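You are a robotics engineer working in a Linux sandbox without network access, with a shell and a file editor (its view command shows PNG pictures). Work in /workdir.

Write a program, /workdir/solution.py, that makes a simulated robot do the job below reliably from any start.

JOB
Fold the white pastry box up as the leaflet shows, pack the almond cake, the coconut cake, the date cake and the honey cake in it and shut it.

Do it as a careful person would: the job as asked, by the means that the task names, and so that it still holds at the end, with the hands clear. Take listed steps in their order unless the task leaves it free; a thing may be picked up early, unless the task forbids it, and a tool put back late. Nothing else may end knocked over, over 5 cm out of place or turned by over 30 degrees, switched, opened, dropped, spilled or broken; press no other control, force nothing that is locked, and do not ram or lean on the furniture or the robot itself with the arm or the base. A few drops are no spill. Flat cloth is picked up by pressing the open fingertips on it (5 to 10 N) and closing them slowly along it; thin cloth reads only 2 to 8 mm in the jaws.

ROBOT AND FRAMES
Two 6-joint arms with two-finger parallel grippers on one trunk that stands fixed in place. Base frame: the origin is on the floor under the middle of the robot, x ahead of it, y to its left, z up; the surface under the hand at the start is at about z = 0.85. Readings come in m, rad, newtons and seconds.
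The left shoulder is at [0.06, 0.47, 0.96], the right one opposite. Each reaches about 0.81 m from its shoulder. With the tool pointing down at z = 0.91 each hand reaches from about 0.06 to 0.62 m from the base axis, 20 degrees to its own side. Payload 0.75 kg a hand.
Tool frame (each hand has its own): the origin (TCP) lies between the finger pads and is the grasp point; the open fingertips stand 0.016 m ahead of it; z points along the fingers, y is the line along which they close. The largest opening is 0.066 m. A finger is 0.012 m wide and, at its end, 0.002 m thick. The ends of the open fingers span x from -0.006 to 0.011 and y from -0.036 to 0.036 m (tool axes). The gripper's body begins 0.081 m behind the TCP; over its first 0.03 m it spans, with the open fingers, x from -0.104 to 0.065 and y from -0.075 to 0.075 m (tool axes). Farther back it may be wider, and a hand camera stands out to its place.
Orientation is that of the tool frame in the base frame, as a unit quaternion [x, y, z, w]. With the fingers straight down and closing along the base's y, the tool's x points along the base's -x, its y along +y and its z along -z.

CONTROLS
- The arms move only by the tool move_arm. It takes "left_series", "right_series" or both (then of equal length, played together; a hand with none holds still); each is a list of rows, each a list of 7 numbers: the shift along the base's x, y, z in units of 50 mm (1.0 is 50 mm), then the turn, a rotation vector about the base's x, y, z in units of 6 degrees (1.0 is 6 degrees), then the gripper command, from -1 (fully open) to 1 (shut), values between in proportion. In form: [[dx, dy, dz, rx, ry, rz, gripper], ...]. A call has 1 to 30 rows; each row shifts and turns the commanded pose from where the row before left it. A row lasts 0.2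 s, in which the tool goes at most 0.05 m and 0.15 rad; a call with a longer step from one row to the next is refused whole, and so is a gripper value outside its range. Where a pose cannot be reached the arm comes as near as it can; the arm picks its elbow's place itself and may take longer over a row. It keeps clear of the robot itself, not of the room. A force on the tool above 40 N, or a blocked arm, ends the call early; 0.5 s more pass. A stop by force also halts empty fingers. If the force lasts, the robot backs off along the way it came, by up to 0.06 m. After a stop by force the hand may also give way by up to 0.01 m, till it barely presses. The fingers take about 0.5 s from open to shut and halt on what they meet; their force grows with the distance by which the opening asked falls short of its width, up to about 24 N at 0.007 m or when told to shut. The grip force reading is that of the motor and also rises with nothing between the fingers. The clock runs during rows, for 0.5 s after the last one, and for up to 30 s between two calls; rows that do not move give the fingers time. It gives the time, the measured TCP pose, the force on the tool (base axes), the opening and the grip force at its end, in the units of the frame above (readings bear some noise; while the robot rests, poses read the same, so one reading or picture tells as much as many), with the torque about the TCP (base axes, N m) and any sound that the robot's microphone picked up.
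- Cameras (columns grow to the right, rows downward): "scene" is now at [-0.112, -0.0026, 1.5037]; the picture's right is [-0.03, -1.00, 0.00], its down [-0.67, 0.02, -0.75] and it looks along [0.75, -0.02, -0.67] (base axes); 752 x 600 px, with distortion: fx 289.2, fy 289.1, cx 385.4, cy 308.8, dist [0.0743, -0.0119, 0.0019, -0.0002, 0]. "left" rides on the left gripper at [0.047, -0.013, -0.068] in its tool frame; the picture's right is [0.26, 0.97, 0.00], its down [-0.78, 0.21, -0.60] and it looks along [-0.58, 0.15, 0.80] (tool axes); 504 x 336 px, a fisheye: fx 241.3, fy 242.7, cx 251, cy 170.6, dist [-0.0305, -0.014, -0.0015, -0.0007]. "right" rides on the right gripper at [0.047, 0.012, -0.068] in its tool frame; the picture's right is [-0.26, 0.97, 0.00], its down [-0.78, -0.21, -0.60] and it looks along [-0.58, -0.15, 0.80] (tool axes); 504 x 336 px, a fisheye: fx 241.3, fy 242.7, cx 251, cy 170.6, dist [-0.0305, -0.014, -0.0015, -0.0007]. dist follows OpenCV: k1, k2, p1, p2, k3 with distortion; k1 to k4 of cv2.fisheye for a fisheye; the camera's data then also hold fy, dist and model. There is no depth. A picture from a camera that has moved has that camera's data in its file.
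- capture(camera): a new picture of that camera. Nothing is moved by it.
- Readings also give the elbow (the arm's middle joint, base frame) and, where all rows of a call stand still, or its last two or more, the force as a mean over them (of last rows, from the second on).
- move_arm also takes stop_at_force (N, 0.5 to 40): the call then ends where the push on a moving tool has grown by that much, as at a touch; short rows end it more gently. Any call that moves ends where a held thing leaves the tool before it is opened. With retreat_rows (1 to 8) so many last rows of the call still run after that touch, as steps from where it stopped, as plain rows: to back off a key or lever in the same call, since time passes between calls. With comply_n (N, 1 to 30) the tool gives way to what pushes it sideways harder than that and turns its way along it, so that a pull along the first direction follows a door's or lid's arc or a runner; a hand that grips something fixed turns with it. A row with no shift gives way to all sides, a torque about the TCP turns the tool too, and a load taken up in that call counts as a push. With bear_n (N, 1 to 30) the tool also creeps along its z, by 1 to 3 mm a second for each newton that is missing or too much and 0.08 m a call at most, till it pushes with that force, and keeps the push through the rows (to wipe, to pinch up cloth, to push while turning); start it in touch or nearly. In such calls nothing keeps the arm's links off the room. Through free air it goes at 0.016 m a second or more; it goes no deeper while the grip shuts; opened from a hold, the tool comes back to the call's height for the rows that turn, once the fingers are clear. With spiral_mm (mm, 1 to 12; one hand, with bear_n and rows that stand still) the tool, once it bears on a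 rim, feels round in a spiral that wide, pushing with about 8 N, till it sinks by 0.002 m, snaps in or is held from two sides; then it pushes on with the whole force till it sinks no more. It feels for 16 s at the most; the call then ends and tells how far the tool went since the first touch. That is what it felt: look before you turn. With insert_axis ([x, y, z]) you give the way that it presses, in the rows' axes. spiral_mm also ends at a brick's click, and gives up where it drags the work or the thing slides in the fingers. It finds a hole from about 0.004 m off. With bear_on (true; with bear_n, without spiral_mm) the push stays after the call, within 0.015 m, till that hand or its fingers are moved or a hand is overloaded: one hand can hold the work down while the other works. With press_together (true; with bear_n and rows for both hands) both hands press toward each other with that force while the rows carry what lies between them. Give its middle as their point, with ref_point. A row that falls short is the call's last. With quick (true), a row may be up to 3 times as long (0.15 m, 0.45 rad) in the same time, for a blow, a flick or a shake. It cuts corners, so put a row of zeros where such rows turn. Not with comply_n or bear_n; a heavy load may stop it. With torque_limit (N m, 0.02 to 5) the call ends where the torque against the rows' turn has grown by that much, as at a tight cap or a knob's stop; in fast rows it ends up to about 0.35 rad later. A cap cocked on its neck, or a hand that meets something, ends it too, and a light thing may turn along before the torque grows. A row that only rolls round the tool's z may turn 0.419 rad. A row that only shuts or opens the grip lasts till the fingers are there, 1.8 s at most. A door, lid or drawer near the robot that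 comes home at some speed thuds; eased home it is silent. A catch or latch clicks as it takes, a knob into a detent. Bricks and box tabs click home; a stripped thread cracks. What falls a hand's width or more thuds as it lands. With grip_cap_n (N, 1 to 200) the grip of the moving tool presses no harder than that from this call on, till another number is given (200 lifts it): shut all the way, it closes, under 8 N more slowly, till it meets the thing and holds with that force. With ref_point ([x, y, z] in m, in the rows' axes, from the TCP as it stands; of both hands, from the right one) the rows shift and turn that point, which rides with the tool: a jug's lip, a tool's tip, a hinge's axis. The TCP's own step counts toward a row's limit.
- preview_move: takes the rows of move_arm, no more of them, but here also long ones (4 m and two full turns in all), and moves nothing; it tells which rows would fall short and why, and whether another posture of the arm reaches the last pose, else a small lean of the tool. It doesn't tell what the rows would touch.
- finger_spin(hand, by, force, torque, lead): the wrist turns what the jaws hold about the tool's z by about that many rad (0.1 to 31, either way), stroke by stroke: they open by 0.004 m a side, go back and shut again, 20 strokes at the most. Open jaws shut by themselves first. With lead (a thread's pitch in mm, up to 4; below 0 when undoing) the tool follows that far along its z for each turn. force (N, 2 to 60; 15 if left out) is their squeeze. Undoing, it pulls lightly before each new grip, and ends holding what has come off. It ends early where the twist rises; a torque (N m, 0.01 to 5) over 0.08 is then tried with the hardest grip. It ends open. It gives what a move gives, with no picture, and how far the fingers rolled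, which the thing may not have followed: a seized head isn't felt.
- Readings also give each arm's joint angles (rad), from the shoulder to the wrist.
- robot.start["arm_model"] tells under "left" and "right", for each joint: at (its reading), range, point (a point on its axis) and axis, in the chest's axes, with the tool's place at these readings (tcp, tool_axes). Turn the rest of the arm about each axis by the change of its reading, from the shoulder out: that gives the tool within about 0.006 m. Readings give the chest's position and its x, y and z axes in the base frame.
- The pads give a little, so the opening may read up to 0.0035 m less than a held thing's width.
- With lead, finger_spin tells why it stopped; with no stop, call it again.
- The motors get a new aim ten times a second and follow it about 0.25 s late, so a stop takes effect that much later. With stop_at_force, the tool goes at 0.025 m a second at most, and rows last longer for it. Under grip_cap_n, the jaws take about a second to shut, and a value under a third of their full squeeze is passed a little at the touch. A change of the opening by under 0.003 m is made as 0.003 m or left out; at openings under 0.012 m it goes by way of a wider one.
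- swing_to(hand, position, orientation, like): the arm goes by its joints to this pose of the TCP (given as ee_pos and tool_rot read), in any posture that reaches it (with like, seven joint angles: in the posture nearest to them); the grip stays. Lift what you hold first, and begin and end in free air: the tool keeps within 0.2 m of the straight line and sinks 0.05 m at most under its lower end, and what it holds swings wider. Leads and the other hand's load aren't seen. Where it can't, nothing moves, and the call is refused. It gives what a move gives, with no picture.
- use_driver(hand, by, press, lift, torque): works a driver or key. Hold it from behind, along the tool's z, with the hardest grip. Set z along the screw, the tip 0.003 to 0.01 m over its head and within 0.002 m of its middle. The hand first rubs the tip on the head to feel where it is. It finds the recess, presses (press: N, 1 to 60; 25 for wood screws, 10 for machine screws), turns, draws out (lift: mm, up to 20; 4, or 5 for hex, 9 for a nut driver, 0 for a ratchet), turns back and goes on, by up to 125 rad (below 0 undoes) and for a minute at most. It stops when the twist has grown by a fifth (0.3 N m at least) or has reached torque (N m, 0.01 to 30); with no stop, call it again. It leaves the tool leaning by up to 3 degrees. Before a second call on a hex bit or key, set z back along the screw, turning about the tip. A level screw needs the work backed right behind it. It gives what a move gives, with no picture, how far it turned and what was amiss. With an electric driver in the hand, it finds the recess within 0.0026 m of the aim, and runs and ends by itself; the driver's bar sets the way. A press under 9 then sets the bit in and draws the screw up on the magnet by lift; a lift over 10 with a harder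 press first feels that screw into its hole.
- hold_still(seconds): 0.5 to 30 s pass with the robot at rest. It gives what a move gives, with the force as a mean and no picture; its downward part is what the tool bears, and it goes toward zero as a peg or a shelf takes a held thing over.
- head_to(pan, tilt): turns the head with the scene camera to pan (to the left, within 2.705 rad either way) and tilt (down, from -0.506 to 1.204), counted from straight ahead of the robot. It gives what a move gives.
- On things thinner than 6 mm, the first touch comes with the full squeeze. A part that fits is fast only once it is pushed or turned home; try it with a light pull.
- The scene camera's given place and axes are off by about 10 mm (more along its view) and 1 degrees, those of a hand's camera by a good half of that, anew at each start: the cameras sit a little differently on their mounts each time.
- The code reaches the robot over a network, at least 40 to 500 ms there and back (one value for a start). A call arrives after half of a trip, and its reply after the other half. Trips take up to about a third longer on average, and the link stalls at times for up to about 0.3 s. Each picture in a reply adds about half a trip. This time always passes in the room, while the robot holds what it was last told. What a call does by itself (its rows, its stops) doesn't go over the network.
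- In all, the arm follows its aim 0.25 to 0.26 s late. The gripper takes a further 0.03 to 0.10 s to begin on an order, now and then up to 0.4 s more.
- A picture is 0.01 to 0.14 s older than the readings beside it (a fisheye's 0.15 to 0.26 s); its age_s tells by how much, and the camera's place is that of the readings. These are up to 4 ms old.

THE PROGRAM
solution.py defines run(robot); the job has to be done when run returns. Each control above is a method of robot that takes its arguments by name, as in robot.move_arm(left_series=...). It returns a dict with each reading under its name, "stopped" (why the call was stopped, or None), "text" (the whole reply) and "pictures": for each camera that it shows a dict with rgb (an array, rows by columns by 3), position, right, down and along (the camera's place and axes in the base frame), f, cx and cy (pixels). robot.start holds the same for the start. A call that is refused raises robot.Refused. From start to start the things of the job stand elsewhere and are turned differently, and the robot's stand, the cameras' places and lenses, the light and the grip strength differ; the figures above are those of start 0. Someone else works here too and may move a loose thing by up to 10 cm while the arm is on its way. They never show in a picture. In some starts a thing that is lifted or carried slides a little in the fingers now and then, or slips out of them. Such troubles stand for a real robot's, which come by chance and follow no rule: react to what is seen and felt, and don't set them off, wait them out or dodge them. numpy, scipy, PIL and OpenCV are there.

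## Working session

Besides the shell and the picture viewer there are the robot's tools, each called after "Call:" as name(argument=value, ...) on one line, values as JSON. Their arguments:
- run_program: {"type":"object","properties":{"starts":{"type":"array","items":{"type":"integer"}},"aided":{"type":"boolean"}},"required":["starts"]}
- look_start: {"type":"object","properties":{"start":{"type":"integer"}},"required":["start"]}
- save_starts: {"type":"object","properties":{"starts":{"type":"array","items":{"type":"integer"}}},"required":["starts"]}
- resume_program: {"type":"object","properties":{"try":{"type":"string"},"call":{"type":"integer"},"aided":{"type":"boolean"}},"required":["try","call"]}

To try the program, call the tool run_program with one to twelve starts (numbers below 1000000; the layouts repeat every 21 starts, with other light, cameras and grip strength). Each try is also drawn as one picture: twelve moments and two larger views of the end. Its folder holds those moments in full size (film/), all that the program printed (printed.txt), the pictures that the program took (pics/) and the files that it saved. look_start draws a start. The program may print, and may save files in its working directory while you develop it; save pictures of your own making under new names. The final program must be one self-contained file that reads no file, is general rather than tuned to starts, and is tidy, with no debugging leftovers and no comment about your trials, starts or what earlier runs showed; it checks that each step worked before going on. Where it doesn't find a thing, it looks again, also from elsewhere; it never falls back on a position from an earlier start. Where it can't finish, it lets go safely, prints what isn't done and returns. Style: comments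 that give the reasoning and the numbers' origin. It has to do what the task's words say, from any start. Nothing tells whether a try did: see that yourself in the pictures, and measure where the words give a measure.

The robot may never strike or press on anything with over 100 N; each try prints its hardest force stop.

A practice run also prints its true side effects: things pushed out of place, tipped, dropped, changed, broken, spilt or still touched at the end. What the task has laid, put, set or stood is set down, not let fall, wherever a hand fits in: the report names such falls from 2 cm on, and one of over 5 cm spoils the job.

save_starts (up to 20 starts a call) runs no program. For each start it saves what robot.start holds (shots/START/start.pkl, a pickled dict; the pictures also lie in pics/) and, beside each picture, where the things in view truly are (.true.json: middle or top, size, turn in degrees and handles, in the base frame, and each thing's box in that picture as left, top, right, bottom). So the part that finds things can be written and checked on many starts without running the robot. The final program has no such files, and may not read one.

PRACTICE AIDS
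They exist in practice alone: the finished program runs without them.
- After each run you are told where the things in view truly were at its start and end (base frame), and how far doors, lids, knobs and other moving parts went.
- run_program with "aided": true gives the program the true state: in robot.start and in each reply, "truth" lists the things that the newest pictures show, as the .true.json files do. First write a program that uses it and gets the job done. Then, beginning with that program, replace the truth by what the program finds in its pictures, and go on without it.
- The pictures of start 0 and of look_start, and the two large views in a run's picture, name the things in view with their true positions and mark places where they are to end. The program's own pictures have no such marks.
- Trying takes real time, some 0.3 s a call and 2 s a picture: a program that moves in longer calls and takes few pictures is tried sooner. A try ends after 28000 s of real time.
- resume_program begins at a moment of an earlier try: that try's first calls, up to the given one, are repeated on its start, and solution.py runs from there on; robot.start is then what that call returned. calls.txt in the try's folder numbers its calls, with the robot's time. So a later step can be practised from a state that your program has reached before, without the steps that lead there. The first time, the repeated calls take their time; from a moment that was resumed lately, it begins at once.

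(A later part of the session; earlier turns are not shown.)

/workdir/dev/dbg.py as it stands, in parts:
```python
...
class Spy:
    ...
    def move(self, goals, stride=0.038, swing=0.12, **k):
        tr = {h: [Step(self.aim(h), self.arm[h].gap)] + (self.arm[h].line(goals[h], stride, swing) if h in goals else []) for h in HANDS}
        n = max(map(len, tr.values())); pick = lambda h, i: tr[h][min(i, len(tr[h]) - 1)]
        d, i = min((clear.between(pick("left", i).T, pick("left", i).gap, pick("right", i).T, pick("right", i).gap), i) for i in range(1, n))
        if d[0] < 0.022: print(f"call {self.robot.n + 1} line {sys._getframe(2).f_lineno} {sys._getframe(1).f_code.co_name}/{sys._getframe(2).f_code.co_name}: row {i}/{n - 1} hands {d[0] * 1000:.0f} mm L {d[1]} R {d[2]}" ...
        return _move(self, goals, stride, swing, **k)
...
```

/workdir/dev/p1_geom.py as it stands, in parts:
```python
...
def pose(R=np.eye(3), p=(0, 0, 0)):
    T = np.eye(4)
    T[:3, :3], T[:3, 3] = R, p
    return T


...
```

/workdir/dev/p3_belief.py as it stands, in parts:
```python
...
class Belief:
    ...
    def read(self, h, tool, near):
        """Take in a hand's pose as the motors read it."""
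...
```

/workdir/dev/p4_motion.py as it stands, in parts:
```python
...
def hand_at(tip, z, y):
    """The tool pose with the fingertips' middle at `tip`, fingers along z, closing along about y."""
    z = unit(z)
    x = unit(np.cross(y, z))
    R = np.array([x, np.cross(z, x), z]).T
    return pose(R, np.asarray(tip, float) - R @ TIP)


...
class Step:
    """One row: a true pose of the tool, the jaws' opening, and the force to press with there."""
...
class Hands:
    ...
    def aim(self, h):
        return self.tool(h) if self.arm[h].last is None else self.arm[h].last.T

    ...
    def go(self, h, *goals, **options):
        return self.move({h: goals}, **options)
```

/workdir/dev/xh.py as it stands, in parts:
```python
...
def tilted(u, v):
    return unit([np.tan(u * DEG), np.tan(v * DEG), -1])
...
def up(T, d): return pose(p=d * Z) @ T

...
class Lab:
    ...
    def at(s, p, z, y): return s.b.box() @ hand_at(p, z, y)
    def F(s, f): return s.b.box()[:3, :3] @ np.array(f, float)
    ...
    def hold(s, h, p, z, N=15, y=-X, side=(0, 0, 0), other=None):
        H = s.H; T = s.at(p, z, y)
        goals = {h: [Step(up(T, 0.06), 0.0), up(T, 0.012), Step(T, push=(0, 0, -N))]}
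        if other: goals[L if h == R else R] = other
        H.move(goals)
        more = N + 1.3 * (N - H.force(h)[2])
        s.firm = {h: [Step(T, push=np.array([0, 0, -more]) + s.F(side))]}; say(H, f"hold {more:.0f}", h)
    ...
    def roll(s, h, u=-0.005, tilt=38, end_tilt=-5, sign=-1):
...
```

```bash
cd /workdir; cat dev/xh.py dev/x9.py
```

```text
L, R = HANDS
def tilted(u, v):
    return unit([np.tan(u * DEG), np.tan(v * DEG), -1])
def ramp(x, xs, ys): return float(np.interp(x, xs, ys))
def cs(a): return np.cos(a * DEG), np.sin(a * DEG)
def up(T, d): return pose(p=d * Z) @ T

def see(H, name, tag="", loud=False):
    ph = H.photo(name); b = H.belief
    if name != "scene" and name not in b.mount:
        b.mount[name], w = fit_mount(ph, b.given_mount[name], H.opening(name), b.rng)
    m = b.see(name, ph)
    if loud: say(H, f"see {name} {tag} match {m:.2f} est {vec(b.x[b.BOX] * (1000, 1000, 1 / DEG))} ")

ALIAS = {"front wall": "front", "wall top": "top", "inner wall": "inner", "back wall": "back", "lid flap": "tuck", "left lid wing": "left wing", "right lid wing": "right wing"}
def cheat(H):
    b = H.belief; t = things(LOG[-1][3]); x = t.get("white pastry box")
    if FAKE: return
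    if x: b.assume(b.BOX, [x["centre"][0], x["centre"][1], x["yaw"] * DEG], [0.0005, 0.0005, 0.005])
    for n, v in t.items():
        n = ALIAS.get(n, n)
        if n in FLAPS: b.assume_angle(n, v["now"], 0.7)
FAKE = os.getcwd() == "/tmp"

class Lab:
    def __init__(s, H): s.H, s.b = H, H.belief
    def at(s, p, z, y): return s.b.box() @ hand_at(p, z, y)
    def F(s, f): return s.b.box()[:3, :3] @ np.array(f, float)
    def expect(s, **angles):
        for n, a in angles.items(): s.b.assume_angle(n.replace("_", " "), a, 4)
        cheat(s.H)
    def deg(s, n): return s.b.angle(n) / DEG
    def begin(s, robot):
        H, b, at = s.H, s.b, s.at
        t = things(robot.start)["white pastry box"]
        b.assume(b.BOX, [t["centre"][0], t["centre"][1], t["yaw"] * DEG], [0.001, 0.001, 0.005])
        b.see("scene", Photo(robot.start["pictures"]["scene"]))
        H.move({L: [at((-0.02, 0.03, 0.09), tilted(0, 0), -X)], R: [at((0.22, -0.05, 0.10), tilted(-20, 0), -X)]}, rest=2); see(H, L); see(H, R)
    def drag(s, goal, n=3):
        H, b, at = s.H, s.b, s.at
        for k in range(n):
            d = np.r_[goal, TABLE] - b.box()[:3, 3]
            if np.linalg.norm(d) < 0.015: break
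            if FAKE: b.x[b.BOX][:2] = goal
            d = d * 1.55 * min(1, 0.13 / np.linalg.norm(d))
            T = at((-0.02, 0.06, 0.0028), tilted(0, 0), -X)
            H.go(L, up(T, 0.02), up(T, 0.007), Step(T, push=(0, 0, -9)), Step(T, push=(0, 0, -9)), Step(pose(p=d) @ T, push=(0, 0, -9)), Step(pose(p=d) @ T, push=(0, 0, -9)), pose(p=d + 0.03 * Z) @ T, stride=0.025)
            cheat(H); say(H, "dragged")
    def hold(s, h, p, z, N=15, y=-X, side=(0, 0, 0), other=None):
        H = s.H; T = s.at(p, z, y)
        goals = {h: [Step(up(T, 0.06), 0.0), up(T, 0.012), Step(T, push=(0, 0, -N))]}
        if other: goals[L if h == R else R] = other
        H.move(goals)
        more = N + 1.3 * (N - H.force(h)[2])
        s.firm = {h: [Step(T, push=np.array([0, 0, -more]) + s.F(side))]}; say(H, f"hold {more:.0f}", h)
    def padder(s, c, o, sign, lean=0):
        c = np.array([c[0], c[1], CARD / 2])
        def pad(rad, a, tilt, gap=0.04, lift=0.0, push=(0, 0, 0)):
            (ca, sa), (ct, st), (cl, sl) = cs(a), cs(tilt), cs(lean)
            low = o * ct - Z * st; z = -o * st - Z * ct; z = z * cl + np.cross(Z, o) * sl
            p = c + rad * (o * ca + Z * sa) + ramp(a, (0, 60), (0.001, 0.002)) * (o * sa - Z * ca) + Z * (lift + 0.0048 * abs(sl))
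            return Step(s.at(p - low * gap / 2, z, sign * low), gap, s.F(push))
        return pad
    def fold(s, h, name, c, o, r, peak, N, sign, lean=0, end_tilt=35, split=False, last=5):
        H = s.H; pad = s.padder(c, o, sign, lean)
        H.move({h: [pad(r + 0.007, 0, 10, lift=0.03), pad(r + 0.007, 0, 10, lift=0.006)], **s.firm}); s.firm = {}
        rows = [pad(r + 0.006, 0, 10, push=-6 * Z), pad(r + 0.006, 0, 10, push=-6 * Z), pad(r + 0.002, 0, 10, push=-5 * Z - 3 * o),
                pad(r, 0, 10, push=-5 * Z - 0.6 * N * o), pad(r, 0, 10, push=-4 * Z - N * o), pad(r, 0, 10, push=-N * o)]
        def step(a):
            ca, sa = cs(a)
            push = -ramp(a, (40, 70), (N, 0)) * (o * ca + Z * sa) + ramp(a, (0, 16, 70, peak), (0, 5, 4, last)) * (Z * ca - o * sa)
            return pad(r - ramp(a, (40, 70), (0, 0.012)), a, ramp(a, (30, 100), (10, end_tilt)), ramp(a, (60, 120), (0.04, 0.028)), push=push)
        arc = [5, 12, 20, 30, 40, 50, 60, 70] + list(np.linspace(70, peak, int((peak - 70) / 14) + 2)[1:])
        if split:
            H.go(h, *rows, *map(step, arc[:4])); say(H, "30", h); rows, arc = [], arc[4:]
            H.go(h, *map(step, arc[:4])); say(H, "70", h); arc = arc[4:]
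        H.go(h, *rows, *map(step, arc), rest=1, stride=0.05, swing=0.15); say(H, f"{name} peak", h)
        H.go(h, pad(r, (peak + 80) / 2, end_tilt, 0.028), pad(r + 0.025, 70, end_tilt, 0.028), free=False); say(H, "rest")
    def ear(s, h, which, end, start_tilt=30, end_tilt=12):
        H, b = s.H, s.b; sg = 1 if which == "right" else -1; e = 1 if end == "back" else -1
        P = panel_poses(b.angles())[which + " side"]
        def hand(p, gap, tilt, centred=False):
            ct, st = cs(tilt); inward = -sg * X * ct + Z * st
            return Step(s.at(apply(P, p) - inward * gap / 2, -sg * X * st - Z * ct, sg * inward), gap)
        def f(a, lift=0.0):
            r = ramp(a, (30, 90), (0.044, 0.04)); ca, sa = cs(a)
            return hand([sg * (HALF_U + ramp(a, (30, 110), (0.018, 0.024)) + lift), e * (EAR_V + r * ca), r * sa], ramp(a, (10, 65), (0.0, 0.055)), ramp(a, (30, 100), (start_tilt, end_tilt)))
        shut = hand([sg * (HALF_U + 0.024), e * (EAR_V - 0.03), 0.002], 0, end_tilt)
        H.go(h, f(-25, 0.055), f(-25), *map(f, (-5, 12, 30, 48, 66, 84, 105, 130)), Step(blend(f(130).T, shut.T, 0.5), 0.03), shut, free=False, rest=2); say(H, "squeezed", h)
        H.go(h, Step(shut.T, 0.04), f(130), f(100, 0.01), f(80, 0.055), free=False); say(H, "ear done")
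    def roll(s, h, u=-0.005, tilt=38, end_tilt=-5, sign=-1):
        H = s.H; pad = s.padder((u, -HALF_V), -Y, sign)
        def clamp(near, far, push=(0, 0, 0), gap=None):
            near, far = np.array([u, *near]), np.array([u, *far]); g = unit(far - near)
            return Step(s.at((near + far) / 2, np.cross(g, X), -sign * g), np.linalg.norm(far - near) if gap is None else gap, s.F(push))
        H.go(h, pad(0.064, 0, tilt, OPEN, lift=0.06), pad(0.064, 0, tilt, OPEN, lift=0.008), pad(0.058, 0, tilt, OPEN, lift=0.002),
             pad(0.049, 0, tilt, OPEN, lift=0.002, push=6 * Y),
             *[pad(ramp(a, (0, 20, 60), (0.049, 0.045, 0.031)), a, tilt, OPEN, push=ramp(a, (20, 50), (6, 0)) * Y + 4 * (Z * cs(a)[0] + Y * cs(a)[1])) for a in (8, 18, 30, 45, 60, 75, 90)], rest=1)
        say(H, "front up", h)
        v = -HALF_V - 0.0015; keep = 4 * Y
        H.go(h, clamp((v, 0.031), (-0.041, 0.062), keep), clamp((v, 0.031), (-0.036, 0.048), keep), clamp((v, 0.030), (-0.037, 0.034), keep - 4 * Z), rest=1); say(H, "top over", h)
        H.go(h, clamp((v, 0.023), (-0.043, 0.023), keep - 4 * Z), clamp((v, 0.017), (-0.053, 0.016), keep / 2 - 4 * Z), rest=1); say(H, "inner down", h)
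        H.go(h, clamp((v, 0.014), (-0.066, 0.014 + 0.012 * np.tan(end_tilt * DEG)), gap=0.0), rest=3, free=False); say(H, "pinched", h)


def tray(s, H, variant):
    b, at = s.b, s.at
    s.drag((0.385, 0.125))
    H.move({L: [at((-0.13, -0.02, 0.04), tilted(10, 0), -X)], R: [at((0.08, 0, 0.06), tilted(-30, 0), -X)]}, rest=2); see(H, L); see(H, R)
    N = (17, 19, 15, 17)[variant % 4]
    s.hold(R, (0.02, 0.0, 0.004), tilted(-30, 5), 26, side=(-5, 0, 0))
    for k in range(2):
        s.fold(L, "left side", (-HALF_U, 0), -X, WALL, 136, N + 3 * k, 1, split=variant == 0); s.expect(left_side=73)
        if s.deg("left side") > 20: break
    else: return
    H.move({R: [up(H.aim(R), 0.04), Step(at((0.14, -0.02, 0.04), tilted(-15, 0), -X), 0.04)], L: [at((-0.09, 0.0, 0.08), tilted(20, 0), -X)]}, rest=2); cheat(H); see(H, R)
    s.hold(L, (-0.02, 0.0, 0.0035), tilted(18, 0), 26, side=(5, 0, 0))
    for k in range(2):
        s.fold(R, "right side", (HALF_U, 0), X, WALL, 136, N - 2 + 3 * k, -1); s.expect(right_side=73)
        if s.deg("right side") > 20: break
    else: return
    s.ear(R, "right", "front", end_tilt=15); s.expect(right_front_ear=91)
    s.ear(R, "right", "back", end_tilt=20); s.expect(right_back_ear=91)
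    H.move({R: [Step(at((0.10, 0.03, 0.09), tilted(-25, 0), -X), 0.0)], L: [up(H.aim(L), 0.06), at((-0.11, 0.06, 0.09), tilted(25, 0), -X)]})
    s.hold(R, (0.035, 0.025, 0.0035), tilted(-27, -5), 20)
    s.ear(L, "left", "back"); s.expect(left_back_ear=91)
    s.ear(L, "left", "front"); s.expect(left_front_ear=91)
    H.move({L: [Step(at((-0.01, -0.15, 0.05), tilted(0, 10), Y), 0.04)], **s.firm}, rest=2); cheat(H); see(H, L, loud=True)
    save(H, "ears")
    s.fold(L, "inner", (-0.008, -0.1249), -Y, 0.0471, 172, (14, 18, 10, 14)[variant % 4], -1, split=True, last=10); s.expect(top=46, inner=46)
    if s.deg("top") + s.deg("inner") < 50: return
    s.roll(L, tilt=(38, 38, 38, 30)[variant % 4])
    pinch = H.aim(L)
    H.go(L, Step(pinch, 0.035), up(pinch, 0.06), rest=2, free=False); s.expect(front=90, top=90, inner=90, left_side=90, right_side=90); see(H, L, loud=True); H.photo("scene")
    save(H, "tray")
    return s.deg("inner") > 70 and s.deg("front") > 75


def reversal(s, H):
    b, at = s.b, s.at
    s.drag((0.385, 0.125))
    H.move({L: [at((-0.13, -0.02, 0.04), tilted(10, 0), -X)], R: [at((0.08, 0, 0.06), tilted(-30, 0), -X)]}, rest=2); see(H, L); see(H, R)
    s.hold(R, (0.02, 0.0, 0.004), tilted(-30, 5), 26, side=(-5, 0, 0))
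    s.fold(L, "left side", (-HALF_U, 0), -X, WALL, 95, 18, 1)
    pad = s.padder((-HALF_U, 0), -X, 1)
    def sweep(angles, **k): H.go(L, *[pad(0.034, a, 35) for a in angles], free=False, **k)
    H.go(L, pad(0.06, 30, 35), pad(0.04, 30, 35), free=False)
    for dwell in (0, 0, 15):
        sweep((40, 60, 80, 100, 105), rest=2); say(H, "at peak", L)
        if dwell: H.note(H.robot.hold_still(seconds=dwell)); say(H, "dwelt", L)
        sweep((100,), rest=2); say(H, "100", L)
        if dwell:
            for a in (85, 70, 55): sweep((a,), rest=2); say(H, f"{a}", L)
        sweep((80, 60, 40, 30), rest=2); say(H, "rest", L)
    for a in (60, 75, 90): sweep((a,), rest=2); say(H, f"{a}", L)
    sweep((110, 125, 143), rest=1); say(H, "peak"); H.go(L, pad(0.05, 110, 35), pad(0.07, 90, 35), free=False); say(H, "rest")
    for low in (35, 3):
        rod = lambda a, r=0.036: Step(at((-HALF_U - r * cs(a)[0] + 0.003 * cs(a)[1], 0, 0.003 + r * cs(a)[1]), tilted(0, 0), -X), 0.0)
        H.go(L, rod(110, 0.07), rod(110), *[rod(a) for a in np.linspace(90, low, 6)], rest=2, free=False); say(H, "opened", L)
        H.go(L, *[rod(a) for a in np.linspace(low, 110, 5)], rod(110, 0.07), free=False); say(H, "rest")


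def lid(s, H, variant):
    b, at = s.b, s.at
    wing, tuck = ((172, 172), (140, 172), (120, 172), (172, 150), (140, 150), (120, 130), (155, 140))[variant]
    def carry(goal):
        T = at((-0.01, -0.073, 0.02), -Z, Y)
        H.move({L: [Step(up(T, 0.04), 0.035), T, Step(T, 0.0)], R: [up(H.aim(R), 0.07), at((0.2, 0.1, 0.1), tilted(-30, 0), -X)]}, rest=2, free=False)
        G = pose(turn(goal[2] * DEG * Z), (goal[0], goal[1], TABLE)) @ inverse(b.box()) @ T
        H.go(L, up(T, 0.004), up(G, 0.004), G, G, Step(G, 0.035), Step(G, 0.035), up(G, 0.06), free=False)
        b.x[b.BOX] = goal[0], goal[1], goal[2] * DEG; cheat(H); say(H, "carried", L)
    carry((0.265, 0.12, -88))
    H.move({R: [Step(at((0.13, 0.18, 0.04), tilted(-15, 15), -X), 0.04)], L: [at((-0.05, 0.1, 0.09), tilted(15, 0), -X)]}, rest=2); see(H, R, loud=True); see(H, L)
    s.hold(L, (-0.02, 0.19, 0.0035), tilted(18, 0), 26, side=(5, 0, 0))
    for k in range(2):
        s.fold(R, "right wing", (LID_U, 0.19), X, 0.0374, wing, 15 + 3 * k, -1, lean=15); s.expect(right_wing=80)
        if s.deg("right wing") > 20: break
    else: return
    H.move({L: [up(H.aim(L), 0.03), Step(at((-0.12, 0.18, 0.04), tilted(10, 0), -X), 0.04)]}, rest=2); cheat(H); see(H, L)
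    s.hold(R, (0.02, 0.185, 0.004), tilted(-27, 20), 26, side=(-5, 0, 0))
    for k in range(2):
        s.fold(L, "left wing", (-LID_U, 0.2), -X, 0.0374, wing, 17 + 3 * k, 1); s.expect(left_wing=80)
        if s.deg("left wing") > 20: break
    else: return
    H.go(L, Step(at((-0.04, 0.29, 0.07), tilted(20, -10), Y), 0.04), rest=2); cheat(H); see(H, L)
    for k in range(2):
        s.fold(L, "tuck", (-0.035, TUCK_V), Y, 0.037, tuck, 17 + 3 * k, 1, lean=-25, end_tilt=10); s.expect(tuck=80)
        if s.deg("tuck") > 20: break
    else: return
    H.move({R: [up(H.aim(R), 0.07), at((0.06, 0.03, 0.08), tilted(-27, 0), -X)], L: [Step(at((-0.083, 0.2, 0.08), -Z, -X), 0.04)]}, rest=2); cheat(H); see(H, L, loud=True); H.photo("scene")
    save(H, "flaps")
    s.hold(R, (0.04, 0.02, 0.0035), tilted(-25, 0), 15)
    pin = apply(panel_poses(b.angles())["left wing"], (-LID_U - 0.02, 0.2, 0))
    def raised(a, gap=0.0):
        M = about(np.array([0, HALF_V, CARD / 2]), X, a * DEG)
        return Step(at(apply(M, pin), tilted(0, 0.6 * a), -X), gap)
    H.go(L, raised(0, 0.04), raised(0), raised(0), raised(0), *map(raised, range(10, 91, 10)), rest=1, free=False); say(H, "raised", L)
    H.go(L, *map(raised, range(80, 44, -10)), raised(47, 0.04), raised(47, 0.04), pose(p=s.F((0, -0.04, 0.06))) @ raised(47).T, free=False); s.expect(back=47); say(H, "lid rests")
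    save(H, "open")
    def hook(back, lid, gap=OPEN, along=0.122, tilt=0, push=(0, 0, 0), off=0.0):
        q = b.angles(); q[FLAPS.index("back")], q[FLAPS.index("lid")] = back * DEG, lid * DEG
        P = panel_poses(q)["lid"]; p = apply(P, (-0.02, LID_V + along, -0.0025 - off))
        edge = apply(P, (-0.02, TUCK_V, -0.0025 - off)); p[1] = max(p[1], edge[1])
        g = np.array([0, *cs(tilt)])
        return Step(at(p - g * gap / 2, np.cross(g, X) + 0.15 * X, g), gap, s.F(push))
    G = at((0.045, -0.073, 0.022), tilted(-30, 0), -Y)
    a0, l0 = s.deg("back"), s.deg("lid")
    H.move({R: [up(H.aim(R), 0.06), Step(up(G, 0.05), 0.035), G, Step(G, 0.0)], L: [Step(up(hook(a0, l0, off=0.012).T, 0.05), OPEN), hook(a0, l0, off=0.012)]}, rest=2, free=False); say(H, "hooked", L)
    H.go(L, *[hook(a, l0) for a in np.linspace(a0, 90, 5)], *[hook(90, a) for a in (15, 30, 45)], free=False, rest=1); say(H, "half", L)
    B = at((0.06, HALF_V + 0.016, 0.02), tilted(-30, -10), -X)
    H.go(R, Step(G, 0.035), Step(G, 0.035), pose(p=s.F((0.04, 0, 0.05))) @ G, Step(pose(p=s.F((0.07, 0, 0.02))) @ B, 0.0), B, free=False); cheat(H); say(H, "behind", R)
    H.go(L, hook(90, 58, tilt=15), hook(90, 70, tilt=35), free=False, rest=1); say(H, "nearly", L); H.photo("scene"); H.photo(L)
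    H.go(L, hook(90, 72, tilt=38, gap=0.045), hook(90, 72, tilt=40, gap=0.034), free=False, rest=2); say(H, "tuck in", L); H.photo("scene")
    H.go(L, hook(90, 79, tilt=38, gap=0.034), free=False, rest=1); say(H, "entered", L)
    H.go(L, hook(90, 79, tilt=15, gap=0.05), hook(90, 84, tilt=0, gap=0.03), hook(90, 90, tilt=0, gap=0.03, push=-8 * Z), free=False, rest=2); say(H, "shut", L)
    H.move({L: [up(H.aim(L), 0.02), up(H.aim(L), 0.1)], R: [pose(p=s.F((0.05, 0.03, 0.05))) @ B]}, rest=5); say(H, "let go"); H.photo("scene"); H.photo(L)
    H.note(H.robot.hold_still(seconds=3)); say(H, "later")


def work(robot):
    H = Hands(robot); variant = start_number() // 21
    s = Lab(H); s.begin(robot)
    if variant == 7: return reversal(s, H)
    if tray(s, H, variant): lid(s, H, variant)
```

```bash
cd /workdir; cat dev/dbg.py dev/clear.py dev/fake.py dev/mk.sh dev/pics.py dev/lib.py; dev/mk.sh dev/xh.py dev/x9.py; START=0 python3 dev/fake.py 0 2>&1 | tail -40
```

```text
import pickle, os
LOG = []
OUT = open('out.txt', 'w')
def things(reply):
    return {t["name"].replace("white pastry box ", ""): t for t in reply.get("truth", [])}
def brief(reply):
    t = things(reply)
    b = t.get("white pastry box")
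    s = f"box {round(b['centre'][0] * 1000)},{round(b['centre'][1] * 1000)},{b['yaw']:.0f}" + (f" tilt {b['tilt']} " if b['tilt'] else " ") if b else ""
    return s + " ".join(f"{''.join(w[0] for w in n.split()) if ' ' in n else n}={v['now']:.0f}" for n, v in sorted(t.items()) if "now" in v and abs(v["now"]) > 1.4)
class Spy:
    def __init__(self, robot):
        self.robot, self.start, self.n, self.Refused = robot, robot.start, 0, robot.Refused
    def __getattr__(self, name):
        def call(**kw):
            r = getattr(self.robot, name)(**kw)
            self.n += 1
            LOG.append((self.n, name, kw, {k: v for k, v in r.items()}))
            return r
        return call
def vec(v, n=1): return ",".join(f"{x:.{n}f}" for x in v)
def say(H, what, h=None):
    s = f"[{H.robot.n} t={H.reply['time']:.0f}] {what}"
    if h:
        B = inverse(H.belief.box())
        s += f" tip {vec(apply(B, H.tip(h)) * 1000)}"
        s += f" off {vec((apply(B, H.tip(h)) - apply(B @ H.aim(h), TIP)) * 1000)}"
        s += f" F {vec(B[:3, :3] @ H.force(h), 0)} op {H.opening(h) * 1000:.1f} gf {H.reply[h + '_finger_force']}"
    extra = [l for l in H.reply["text"].split("\n") if not l.startswith(("left_", "right_", "time", "chest", "head", "left j", "right j", "taken", "stops so far"))]
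    print(s, brief(LOG[-1][3] if LOG else H.reply), [e[:70] for e in extra] if any(extra) else "", flush=True, file=OUT)
def flatten(o):
    if type(o).__module__ not in ("builtins", "numpy") and type(o).__name__ in globals() and hasattr(o, "__dict__"):
        return ("OBJ", type(o).__name__, {k: flatten(v) for k, v in o.__dict__.items() if k != "robot"})
    if type(o) is dict: return {k: flatten(v) for k, v in o.items()}
    if type(o) is list: return [flatten(v) for v in o]
    return o
def inflate(o):
    if type(o) is tuple and len(o) == 3 and isinstance(o[0], str) and o[0] == "OBJ":
        c = globals()[o[1]]; x = c.__new__(c); x.__dict__.update({k: inflate(v) for k, v in o[2].items()}); return x
    if type(o) is dict: return {k: inflate(v) for k, v in o.items()}
    if type(o) is list: return [inflate(v) for v in o]
    return o
def save(H, name, extra=None):
    pickle.dump((H.robot.n, flatten(H), flatten(extra)), open(f"{name}.pkl", "wb"))
    print("checkpoint", name, "call", H.robot.n)
def restore(robot, path):
    n, H, extra = pickle.load(open(path, "rb"))
    H = inflate(H); H.robot = robot; robot.n = n
    for h in HANDS: H.arm[h].belief, H.arm[h].chain = H.belief, H.belief.chain[h]
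    if type(robot.robot).__name__ == 'Fake': robot.robot.cmd = {h: H.arm[h].sent for h in HANDS}
    return H, inflate(extra)
def dump():
    pickle.dump([(n, a, k, {x: y for x, y in r.items() if x != "pictures"}) for n, a, k, r in LOG], open("log.pkl", "wb"))
def note(*a): print(*a, file=OUT, flush=True)
def start_number():
    return int(os.environ.get("START") or os.getcwd().split("start")[-1].split("_")[0])
def run(robot):
    robot = Spy(robot)
    pickle.dump({k: v for k, v in robot.start.items() if k != "pictures"}, open("start.pkl", "wb"))
    try: work(robot)
    finally: dump()

if os.getcwd() == "/tmp":
    import sys; sys.path.insert(0, "/workdir/dev"); import clear
    _move = Hands.move
    def move(self, goals, stride=0.038, swing=0.12, **k):
        tr = {h: [Step(self.aim(h), self.arm[h].gap)] + (self.arm[h].line(goals[h], stride, swing) if h in goals else []) for h in HANDS}
        n = max(map(len, tr.values())); pick = lambda h, i: tr[h][min(i, len(tr[h]) - 1)]
        d, i = min((clear.between(pick("left", i).T, pick("left", i).gap, pick("right", i).T, pick("right", i).gap), i) for i in range(1, n))
        if d[0] < 0.022: print(f"call {self.robot.n + 1} line {sys._getframe(2).f_lineno} {sys._getframe(1).f_code.co_name}/{sys._getframe(2).f_code.co_name}: row {i}/{n - 1} hands {d[0] * 1000:.0f} mm L {d[1]} R {d[2]}")
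        return _move(self, goals, stride, swing, **k)
    Hands.move = move
"""Design-time clearance model of the hands."""
import numpy as np
from scipy.spatial import cKDTree
def loft(sections, step=0.005):
    pts=[]
    for (z0,*a),(z1,*b) in zip(sections,sections[1:]):
        for t in np.linspace(0,1,max(2,int(abs(z1-z0)/step)+1)):
            x0,x1,y0,y1=np.array(a)*(1-t)+np.array(b)*t; z=z0+(z1-z0)*t
            xs=np.linspace(x0,x1,max(2,int((x1-x0)/step)+1)); ys=np.linspace(y0,y1,max(2,int((y1-y0)/step)+1))
            for i,x in enumerate(xs):
                for j,y in enumerate(ys):
                    if t in(0,1) or i in(0,len(xs)-1) or j in(0,len(ys)-1): pts.append((x,y,z))
    return np.array(pts)
def block(x0,x1,y,z0,z1): return loft([(z0,x0,x1,-y,y),(z1,x0,x1,-y,y)],0.008)
FINGER=loft([(0.016,-0.001,0.0086,-0.0004,0.0019),(-0.03,-0.017,0.018,0.004,0.0213),(-0.081,-0.025,0.025,0.004,0.04)],0.004)
PARTS=[('bar',block(-0.037,0.037,0.075,-0.108,-0.081)),('eye',block(0.035,0.065,0.024,-0.095,-0.068)),('d405',block(-0.104,-0.06,0.022,-0.15,-0.103)),('mount',block(-0.06,-0.02,0.02,-0.165,-0.115)),('motor',block(-0.028,0.028,0.028,-0.25,-0.108))]
BODY=np.vstack([p for n,p in PARTS]); LABEL=['finger']*(2*len(FINGER))+sum([[n]*len(p) for n,p in PARTS],[])
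def cloud(T,gap):
    f=FINGER+(0,gap/2,0)
    return np.vstack([f,f*(1,-1,1),BODY])@T[:3,:3].T+T[:3,3]
def between(A,ga,B,gb):
    d,i=cKDTree(cloud(A,ga)).query(cloud(B,gb),distance_upper_bound=0.08); j=d.argmin()
    return (d[j],LABEL[i[j]],LABEL[j]) if d[j]<1 else (1,'','')
"""Dry run: an ideal robot without physics, to catch crashes, reach errors and hands that meet.
usage: [START=k] [FROM=runs/dir:call] [SET='left side=73,...'] [BOX=x,y,yaw] fake.py [layout]"""
import sys,runpy,pickle,json,copy,os,numpy as np
from scipy.spatial.transform import Rotation as Rot
sys.path.insert(0,'/workdir/dev'); import clear
class Fake:
    class Refused(Exception): pass
    def __init__(s,n):
        s.start=pickle.load(open(f'/workdir/shots/{n}/start.pkl','rb')); s.start['truth']=json.load(open(f'/workdir/shots/{n}/pics/000_scene.true.json'))['things']
        s.first=s.start; s.n=0
        s.g=runpy.run_path('/workdir/solution.py'); s.ch={h:s.g['Chain'](s.start['arm_model'][h],np.array(s.start['chest position'])) for h in('left','right')}
        if os.environ.get('FROM'):
            d,c=os.environ['FROM'].split(':'); log=pickle.load(open(f'/workdir/{d}/log.pkl','rb')); r=dict(s.start); s.n=int(c)
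            for k,a,kw,x in log:
                if k<=int(c): r.update(x)
            s.start=r
        s.r=dict(s.start); s.cmd={}
        for h in s.ch:
            q=np.array(s.r[h+'_joint angles'])[[0,1,3,4,5,6]]; s.cmd[h]=s.ch[h].forward(q+s.ch[h].sag(q))[0]
            s.r[h+'_ft_force']=s.r[h+'_mean force']=[0,0,20]
    def move_arm(s,**kw):
        s.r=dict(s.r); s.n+=1; tracks={}; lim={}
        for h in('left','right'):
            rows=kw.get(h+'_series') or []
            assert len(rows)<=30
            p=s.cmd[h][:3,3]; R=Rot.from_matrix(s.cmd[h][:3,:3]); q=np.array(s.r[h+'_joint angles'])[[0,1,3,4,5,6]]
            tracks[h]=[(s.g['read_pose'](s.r,h),s.r[h+'_opening'])]
            if not rows: continue
            m=9; q5=9; jump=0
            for r in rows:
                assert np.linalg.norm(r[:3])<=1 and np.linalg.norm(r[3:6])*np.radians(6)<=.15 and -1<=r[6]<=1,r
                p=p+np.array(r[:3])*.05; R=Rot.from_rotvec(np.radians(6)*np.array(r[3:6]))*R; q0=q; s.cmd[h]=s.g['pose'](R.as_matrix(),p); q,e=s.ch[h].solve(s.cmd[h],q); q=q-s.ch[h].sag(q); T=s.ch[h].forward(q)[0]
                tracks[h].append((T,(1-r[6])*.033)); m=min(m,np.abs(q[:,None]-s.ch[h].range).min()); q5=min(q5,abs(q[4])); jump=max(jump,np.abs(q-q0).max())
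            lim[h]=(m,q5,jump)
            s.r[h+'_ee_pos']=list(T[:3,3]); s.r[h+'_tool_rot']=list(Rot.from_matrix(T[:3,:3]).as_quat()); s.r[h+'_joint angles']=list(np.insert(q,2,0)); s.r[h+'_opening']=(1-rows[-1][6])*.033; n=len(rows)
        warn=''.join(f' {h} limit {np.degrees(m):.0f} q5 {np.degrees(q5):.0f} jump {np.degrees(j):.0f}' for h,(m,q5,j) in lim.items() if m<.1 or q5<.2 or j>.45)
        if warn: print('call',s.n,warn)
        s.r['truth']=copy.deepcopy(s.r['truth'])
        for t in s.r['truth']:
            if os.environ.get('BOX') and s.r['time']>8 and t['name']=='white pastry box': x,y,a=map(float,os.environ['BOX'].split(',')); t['centre']=[x,y,.851]; t['yaw']=a
            for item in filter(None,os.environ.get('SET','').split(',')):
                k,v=item.split('=')
                if t['name'].endswith(k) and 'now' in t: t['now']=float(v)
        s.r['time']+=n*.2+.8; s.r['text']=''
        return s.r
    def capture(s,camera):
        r=dict(s.r); p=dict(s.first['pictures'][camera]); s.n+=1
        if camera!='scene':
            g=s.g; C=g['read_pose'](r,camera)@g['inverse'](g['read_pose'](s.first,camera))@g['given_pose'](p); p['position']=C[:3,3]; p['right'],p['down'],p['along']=C[:3,:3].T
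        p['rgb']=p['rgb']*0+128
        return {'pictures':{camera:p},'text':'','stopped':None,'truth':r['truth']}
    def hold_still(s,seconds): s.n+=1; s.r['time']+=seconds; return s.r
    def preview_move(s,**k): s.n+=1; return s.r
    def head_to(s,**k): s.n+=1; return s.r
if __name__=='__main__':
    os.chdir('/tmp'); sys.path.insert(0,'/workdir'); 
    f=Fake(int(sys.argv[1]) if len(sys.argv)>1 else 0); runpy.run_path('/workdir/solution.py')['run'](f); print('end: call',f.n,'time',round(f.r['time']))
#!/bin/bash
cd /workdir; cat dev/p[0-4]_*.py dev/dbg.py "$@" > solution.py; python3 -m py_compile solution.py; date
import sys,glob,cv2,numpy as np
# usage: pics.py cols scale run:idx[,idx][:x0,y0,x1,y1] ...   (idx = k-th picture taken by the program, or a file stem)
cols,scale=int(sys.argv[1]),float(sys.argv[2]); ims=[]
for a in sys.argv[3:]:
    p=a.split(':'); d=glob.glob(f'/workdir/runs/{p[0]}')[0]
    fs=[f for f in sorted(glob.glob(d+'/pics/*.png')) if '/000_' not in f]
    for i in p[1].split(','):
        if i[0]=='f': f=sorted(glob.glob(d+'/film/*.png'))[int(i[1:])]
        else: f=fs[int(i)] if i.lstrip('-').isdigit() else f'{d}/pics/{i}.png'
        im=cv2.imread(f)
        if len(p)>2: x0,y0,x1,y1=map(int,p[2].split(',')); im=im[y0:y1,x0:x1]
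        im=cv2.resize(im,None,fx=scale,fy=scale,interpolation=cv2.INTER_CUBIC)
        cv2.putText(im,p[0][-7:]+' '+i+' '+f.split('/')[-1][:-4],(4,14),0,0.5,(0,255,0),1); ims.append(im)
h=max(i.shape[0] for i in ims); w=max(i.shape[1] for i in ims)
ims=[cv2.copyMakeBorder(i,0,h-i.shape[0],0,w-i.shape[1],0) for i in ims]
while len(ims)%cols: ims.append(ims[0]*0)
cv2.imwrite('/workdir/v/a.png',np.vstack([np.hstack(ims[i:i+cols]) for i in range(0,len(ims),cols)]))
import glob,json,pickle
for f in sorted(glob.glob('/workdir/dev/p[0-9]*_*.py')):
    exec(compile(open(f).read(),f,'exec'))
np.set_printoptions(precision=2,suppress=True,linewidth=200)
def load(path):
    p=json.load(open(path.replace('.png','.json')))
    p['rgb']=cv2.imread(path)[:,:,::-1].copy()
    return p
def draw(pic,camera,angles,scale=2,match=None):
    ph=Photo(pic); idx,px,n,J=ph.marks(camera,angles)
    im=cv2.resize(pic['rgb'][:,:,::-1],None,fx=scale,fy=scale,interpolation=cv2.INTER_CUBIC)
    for i,p in zip(idx,px): cv2.circle(im,tuple(int(round(v)) for v in (p+0.5)*scale-0.5),1,(0,0,255) if MARK_KIND[i]==CUT else (255,0,0),-1)
    return im
def sheet(ims,cols,name='/workdir/v/a.png'):
    h=max(i.shape[0] for i in ims); w=max(i.shape[1] for i in ims)
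    ims=[cv2.copyMakeBorder(i,0,h-i.shape[0],0,w-i.shape[1],0) for i in ims]
    while len(ims)%cols: ims.append(ims[0]*0)
    cv2.imwrite(name,np.vstack([np.hstack(ims[i:i+cols]) for i in range(0,len(ims),cols)]))
def true_box(things):
    t={th['name']:th for th in things}; b=t['white pastry box']
    return pose(turn(Z*b['yaw']*DEG),[b['centre'][0],b['centre'][1],TABLE])
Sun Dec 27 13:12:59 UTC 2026
call 4 line 847 go/drag: row 15/15 hands 4 mm L bar R finger
call 5 line 1024 tray/work: row 1/6 hands 1 mm L bar R finger
call 20 line 889 go/ear: row 13/16 hands 21 mm L bar R bar
checkpoint ears call 31
call 38 line 901 go/roll: row 7/7 hands 4 mm L bar R bar
call 39 line 902 go/roll: row 2/2 hands 3 mm L bar R bar
call 40 line 903 go/roll: row 1/1 hands 2 mm L bar R bar
call 41 line 934 go/tray: row 2/3 hands 1 mm L bar R bar
checkpoint tray call 43
call 44 line 972 carry/lid: row 1/7 hands 1 mm L bar R bar
call 44  right limit 8 q5 62 jump 26
call 51 line 877 go/fold: row 10/22 hands 18 mm L bar R bar
checkpoint flaps call 66
checkpoint open call 69
call 71 line 1009 go/lid: row 8/8 hands 18 mm L finger R d405
call 72 line 1011 go/lid: row 4/20 hands 7 mm L d405 R d405
end: call 84 time 168
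```

View /workdir/start0/pics/000_scene.png

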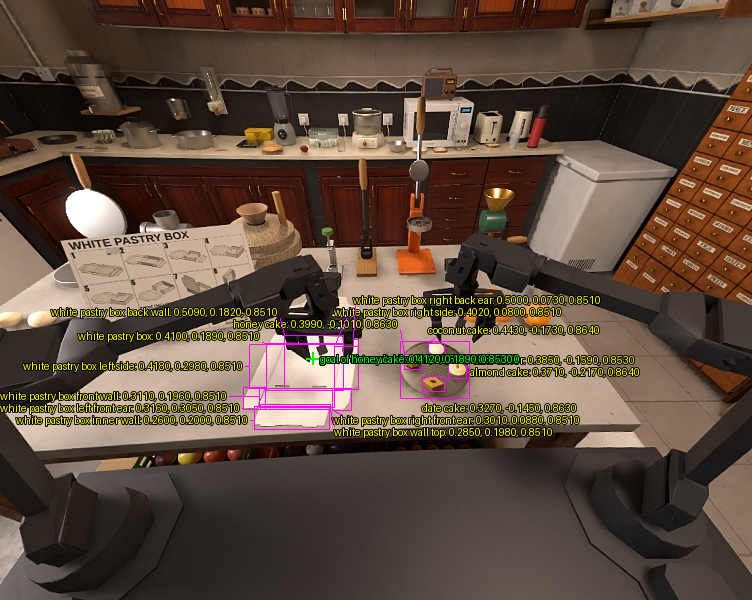

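```bash
cd /workdir; python3 - <<'E'
s=open('dev/xh.py').read()
s=s.replace("""            H.go(L, up(T, 0.02), up(T, 0.007), Step(T, push=(0, 0, -9)), Step(T, push=(0, 0, -9)), Step(pose(p=d) @ T, push=(0, 0, -9)), Step(pose(p=d) @ T, push=(0, 0, -9)), pose(p=d + 0.03 * Z) @ T, stride=0.025)""",
"""            H.move({L: [up(T, 0.02), up(T, 0.007), Step(T, push=(0, 0, -9)), Step(T, push=(0, 0, -9)), Step(pose(p=d) @ T, push=(0, 0, -9)), Step(pose(p=d) @ T, push=(0, 0, -9)), pose(p=d + 0.03 * Z) @ T],
                    R: [hand_at((0.36, -0.13, 0.95), (0, 0.3, -1), Y)]}, stride=0.025)""")
s=s.replace("def roll(s, h, u=-0.005,","def roll(s, h, u=-0.012,")
open('dev/xh.py','w').write(s)
s=open('dev/x9.py').read()
s=s.replace("s.hold(R, (0.035, 0.025, 0.0035), tilted(-27, -5), 20)","s.hold(R, (0.035, 0.036, 0.0035), tilted(-27, -12), 20)")
s=s.replace("pose(p=s.F((0.04, 0, 0.05))) @ G, Step(pose(p=s.F((0.07, 0, 0.02))) @ B, 0.0), B","pose(p=s.F((0.02, 0, 0.033))) @ G, pose(p=s.F((0.12, 0, 0.04))) @ G, Step(pose(p=s.F((0.09, 0, 0.03))) @ B, 0.0), B")
s=s.replace("G = at((0.045, -0.073, 0.022), tilted(-30, 0), -Y)","G = at((0.05, -0.073, 0.022), tilted(-35, 0), -Y)")
open('dev/x9.py','w').write(s)
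E
dev/mk.sh dev/xh.py dev/x9.py; START=0 python3 dev/fake.py 0 2>&1 | tail -40;  START=147 python3 dev/fake.py 0 2>&1 | tail
```

```text
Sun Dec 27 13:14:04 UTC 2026
call 20 line 890 go/ear: row 13/16 hands 21 mm L bar R bar
Traceback (most recent call last):
  File "/workdir/dev/fake.py", line 57, in <module>
    f=Fake(int(sys.argv[1]) if len(sys.argv)>1 else 0); runpy.run_path('/workdir/solution.py')['run'](f); print('end: call',f.n,'time',round(f.r['time']))
                                                        ~~~~~~~~~~~~~~~~~~~~~~~~~~~~~~~~~~~~~~~~~~~~~^^^
  File "/workdir/solution.py", line 787, in run
    try: work(robot)
         ~~~~^^^^^^^
  File "/workdir/solution.py", line 1025, in work
    if tray(s, H, variant): lid(s, H, variant)
       ~~~~^^^^^^^^^^^^^^^
  File "/workdir/solution.py", line 926, in tray
    s.hold(R, (0.035, 0.036, 0.0035), tilted(-27, -12), 20)
    ~~~~~~^^^^^^^^^^^^^^^^^^^^^^^^^^^^^^^^^^^^^^^^^^^^^^^^^
  File "/workdir/solution.py", line 854, in hold
    H.move(goals)
    ~~~~~~^^^^^^^
  File "/workdir/solution.py", line 798, in move
    return _move(self, goals, stride, swing, **k)
  File "/workdir/solution.py", line 707, in move
    self.arm[h].joints([step.T for step in steps[h]])
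    ~~~~~~~~~~~~~~~~~~^^^^^^^^^^^^^^^^^^^^^^^^^^^^^^^
  File "/workdir/solution.py", line 620, in joints
    raise Trouble(f"the {self.h} hand does not reach {np.round(T[:3, 3], 3)}")
<run_path>.Trouble: the right hand does not reach [0.425 0.08  0.927]
call 31 line 960 go/reversal: row 7/13 hands 5 mm L bar R bar
call 32 line 961 go/reversal: row 5/6 hands 5 mm L bar R bar
call 33 line 960 go/reversal: row 2/8 hands 5 mm L bar R bar
call 34 line 961 go/reversal: row 5/6 hands 5 mm L bar R bar
end: call 34 time 72
```

```bash
cd /workdir; sed -i 's/s.hold(R, (0.035, 0.036, 0.0035), tilted(-27, -12), 20)/s.hold(R, (0.04, 0.038, 0.0035), tilted(-33, -3), 20)/; s/0.003 + r \* cs(a)\[1\]), tilted(0, 0), -X), 0.0)/0.003 + r * cs(a)[1]), tilted(14, 0), -X), 0.0)/' dev/x9.py
dev/mk.sh dev/xh.py dev/x9.py; START=0 python3 dev/fake.py 0 2>&1 | tail -40;  START=147 python3 dev/fake.py 0 2>&1 | tail
```

```text
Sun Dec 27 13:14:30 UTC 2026
call 20 line 890 go/ear: row 13/16 hands 21 mm L bar R bar
checkpoint ears call 31
call 38 line 902 go/roll: row 7/7 hands 7 mm L bar R bar
call 39 line 903 go/roll: row 2/2 hands 3 mm L bar R bar
call 40 line 904 go/roll: row 1/1 hands 4 mm L bar R bar
call 41 line 935 go/tray: row 1/3 hands 4 mm L bar R bar
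checkpoint tray call 43
call 44 line 973 carry/lid: row 1/7 hands 10 mm L bar R bar
call 51 line 878 go/fold: row 10/22 hands 18 mm L bar R bar
checkpoint flaps call 66
checkpoint open call 69
call 72 line 1012 go/lid: row 4/24 hands 18 mm L d405 R d405
end: call 84 time 168
end: call 34 time 72
```

```bash
cd /workdir; sed -i 's/pad = s.padder((u, -HALF_V), -Y, sign)/pad = s.padder((u, -HALF_V), -Y, sign, 12)/; s/s.at((near + far) \/ 2, np.cross(g, X), -sign \* g)/s.at((near + far) \/ 2, np.cross(g, X) + 0.21 * X, -sign * g)/' dev/xh.py
dev/mk.sh dev/xh.py dev/x9.py; START=0 python3 dev/fake.py 0 2>&1 | tail -40;  START=63 python3 dev/fake.py 0 2>&1 | tail
```

```text
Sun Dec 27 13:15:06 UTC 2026
call 20 line 890 go/ear: row 13/16 hands 21 mm L bar R bar
checkpoint ears call 31
call 39 line 903 go/roll: row 1/2 hands 22 mm L bar R bar
checkpoint tray call 43
call 44 line 973 carry/lid: row 1/7 hands 11 mm L bar R bar
call 51 line 878 go/fold: row 10/22 hands 18 mm L bar R bar
checkpoint flaps call 66
checkpoint open call 69
call 72 line 1012 go/lid: row 4/24 hands 18 mm L d405 R d405
end: call 84 time 168
call 18 line 890 go/ear: row 13/16 hands 21 mm L bar R bar
checkpoint ears call 29
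call 37 line 903 go/roll: row 1/2 hands 22 mm L bar R bar
checkpoint tray call 41
call 42 line 973 carry/lid: row 1/7 hands 11 mm L bar R bar
call 49 line 878 go/fold: row 10/22 hands 18 mm L bar R bar
checkpoint flaps call 64
checkpoint open call 67
call 70 line 1012 go/lid: row 4/24 hands 18 mm L d405 R d405
end: call 82 time 167
```

```bash
cd /workdir; python3 - <<'E'
s=open('dev/x9.py').read()
s=s.replace("""        H.move({L: [Step(up(T, 0.04), 0.035), T, Step(T, 0.0)], R: [up(H.aim(R), 0.07), at((0.2, 0.1, 0.1), tilted(-30, 0), -X)]}, rest=2, free=False)""",
"""        H.move({L: [H.aim(L), H.aim(L), Step(up(T, 0.04), 0.035), T, Step(T, 0.0)], R: [pose(p=s.F((0.03, 0, 0.06))) @ H.aim(R), at((0.2, 0.1, 0.1), tilted(-30, 0), -X)]}, rest=2, free=False)""")
open('dev/x9.py','w').write(s)
E
dev/mk.sh dev/xh.py dev/x9.py; START=0 python3 dev/fake.py 0 2>&1 | tail -40
```

```text
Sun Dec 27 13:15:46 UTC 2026
call 20 line 890 go/ear: row 13/16 hands 21 mm L bar R bar
checkpoint ears call 31
call 39 line 903 go/roll: row 1/2 hands 22 mm L bar R bar
checkpoint tray call 43
call 51 line 878 go/fold: row 10/22 hands 18 mm L bar R bar
checkpoint flaps call 66
checkpoint open call 69
call 72 line 1012 go/lid: row 4/24 hands 18 mm L d405 R d405
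end: call 84 time 168
```

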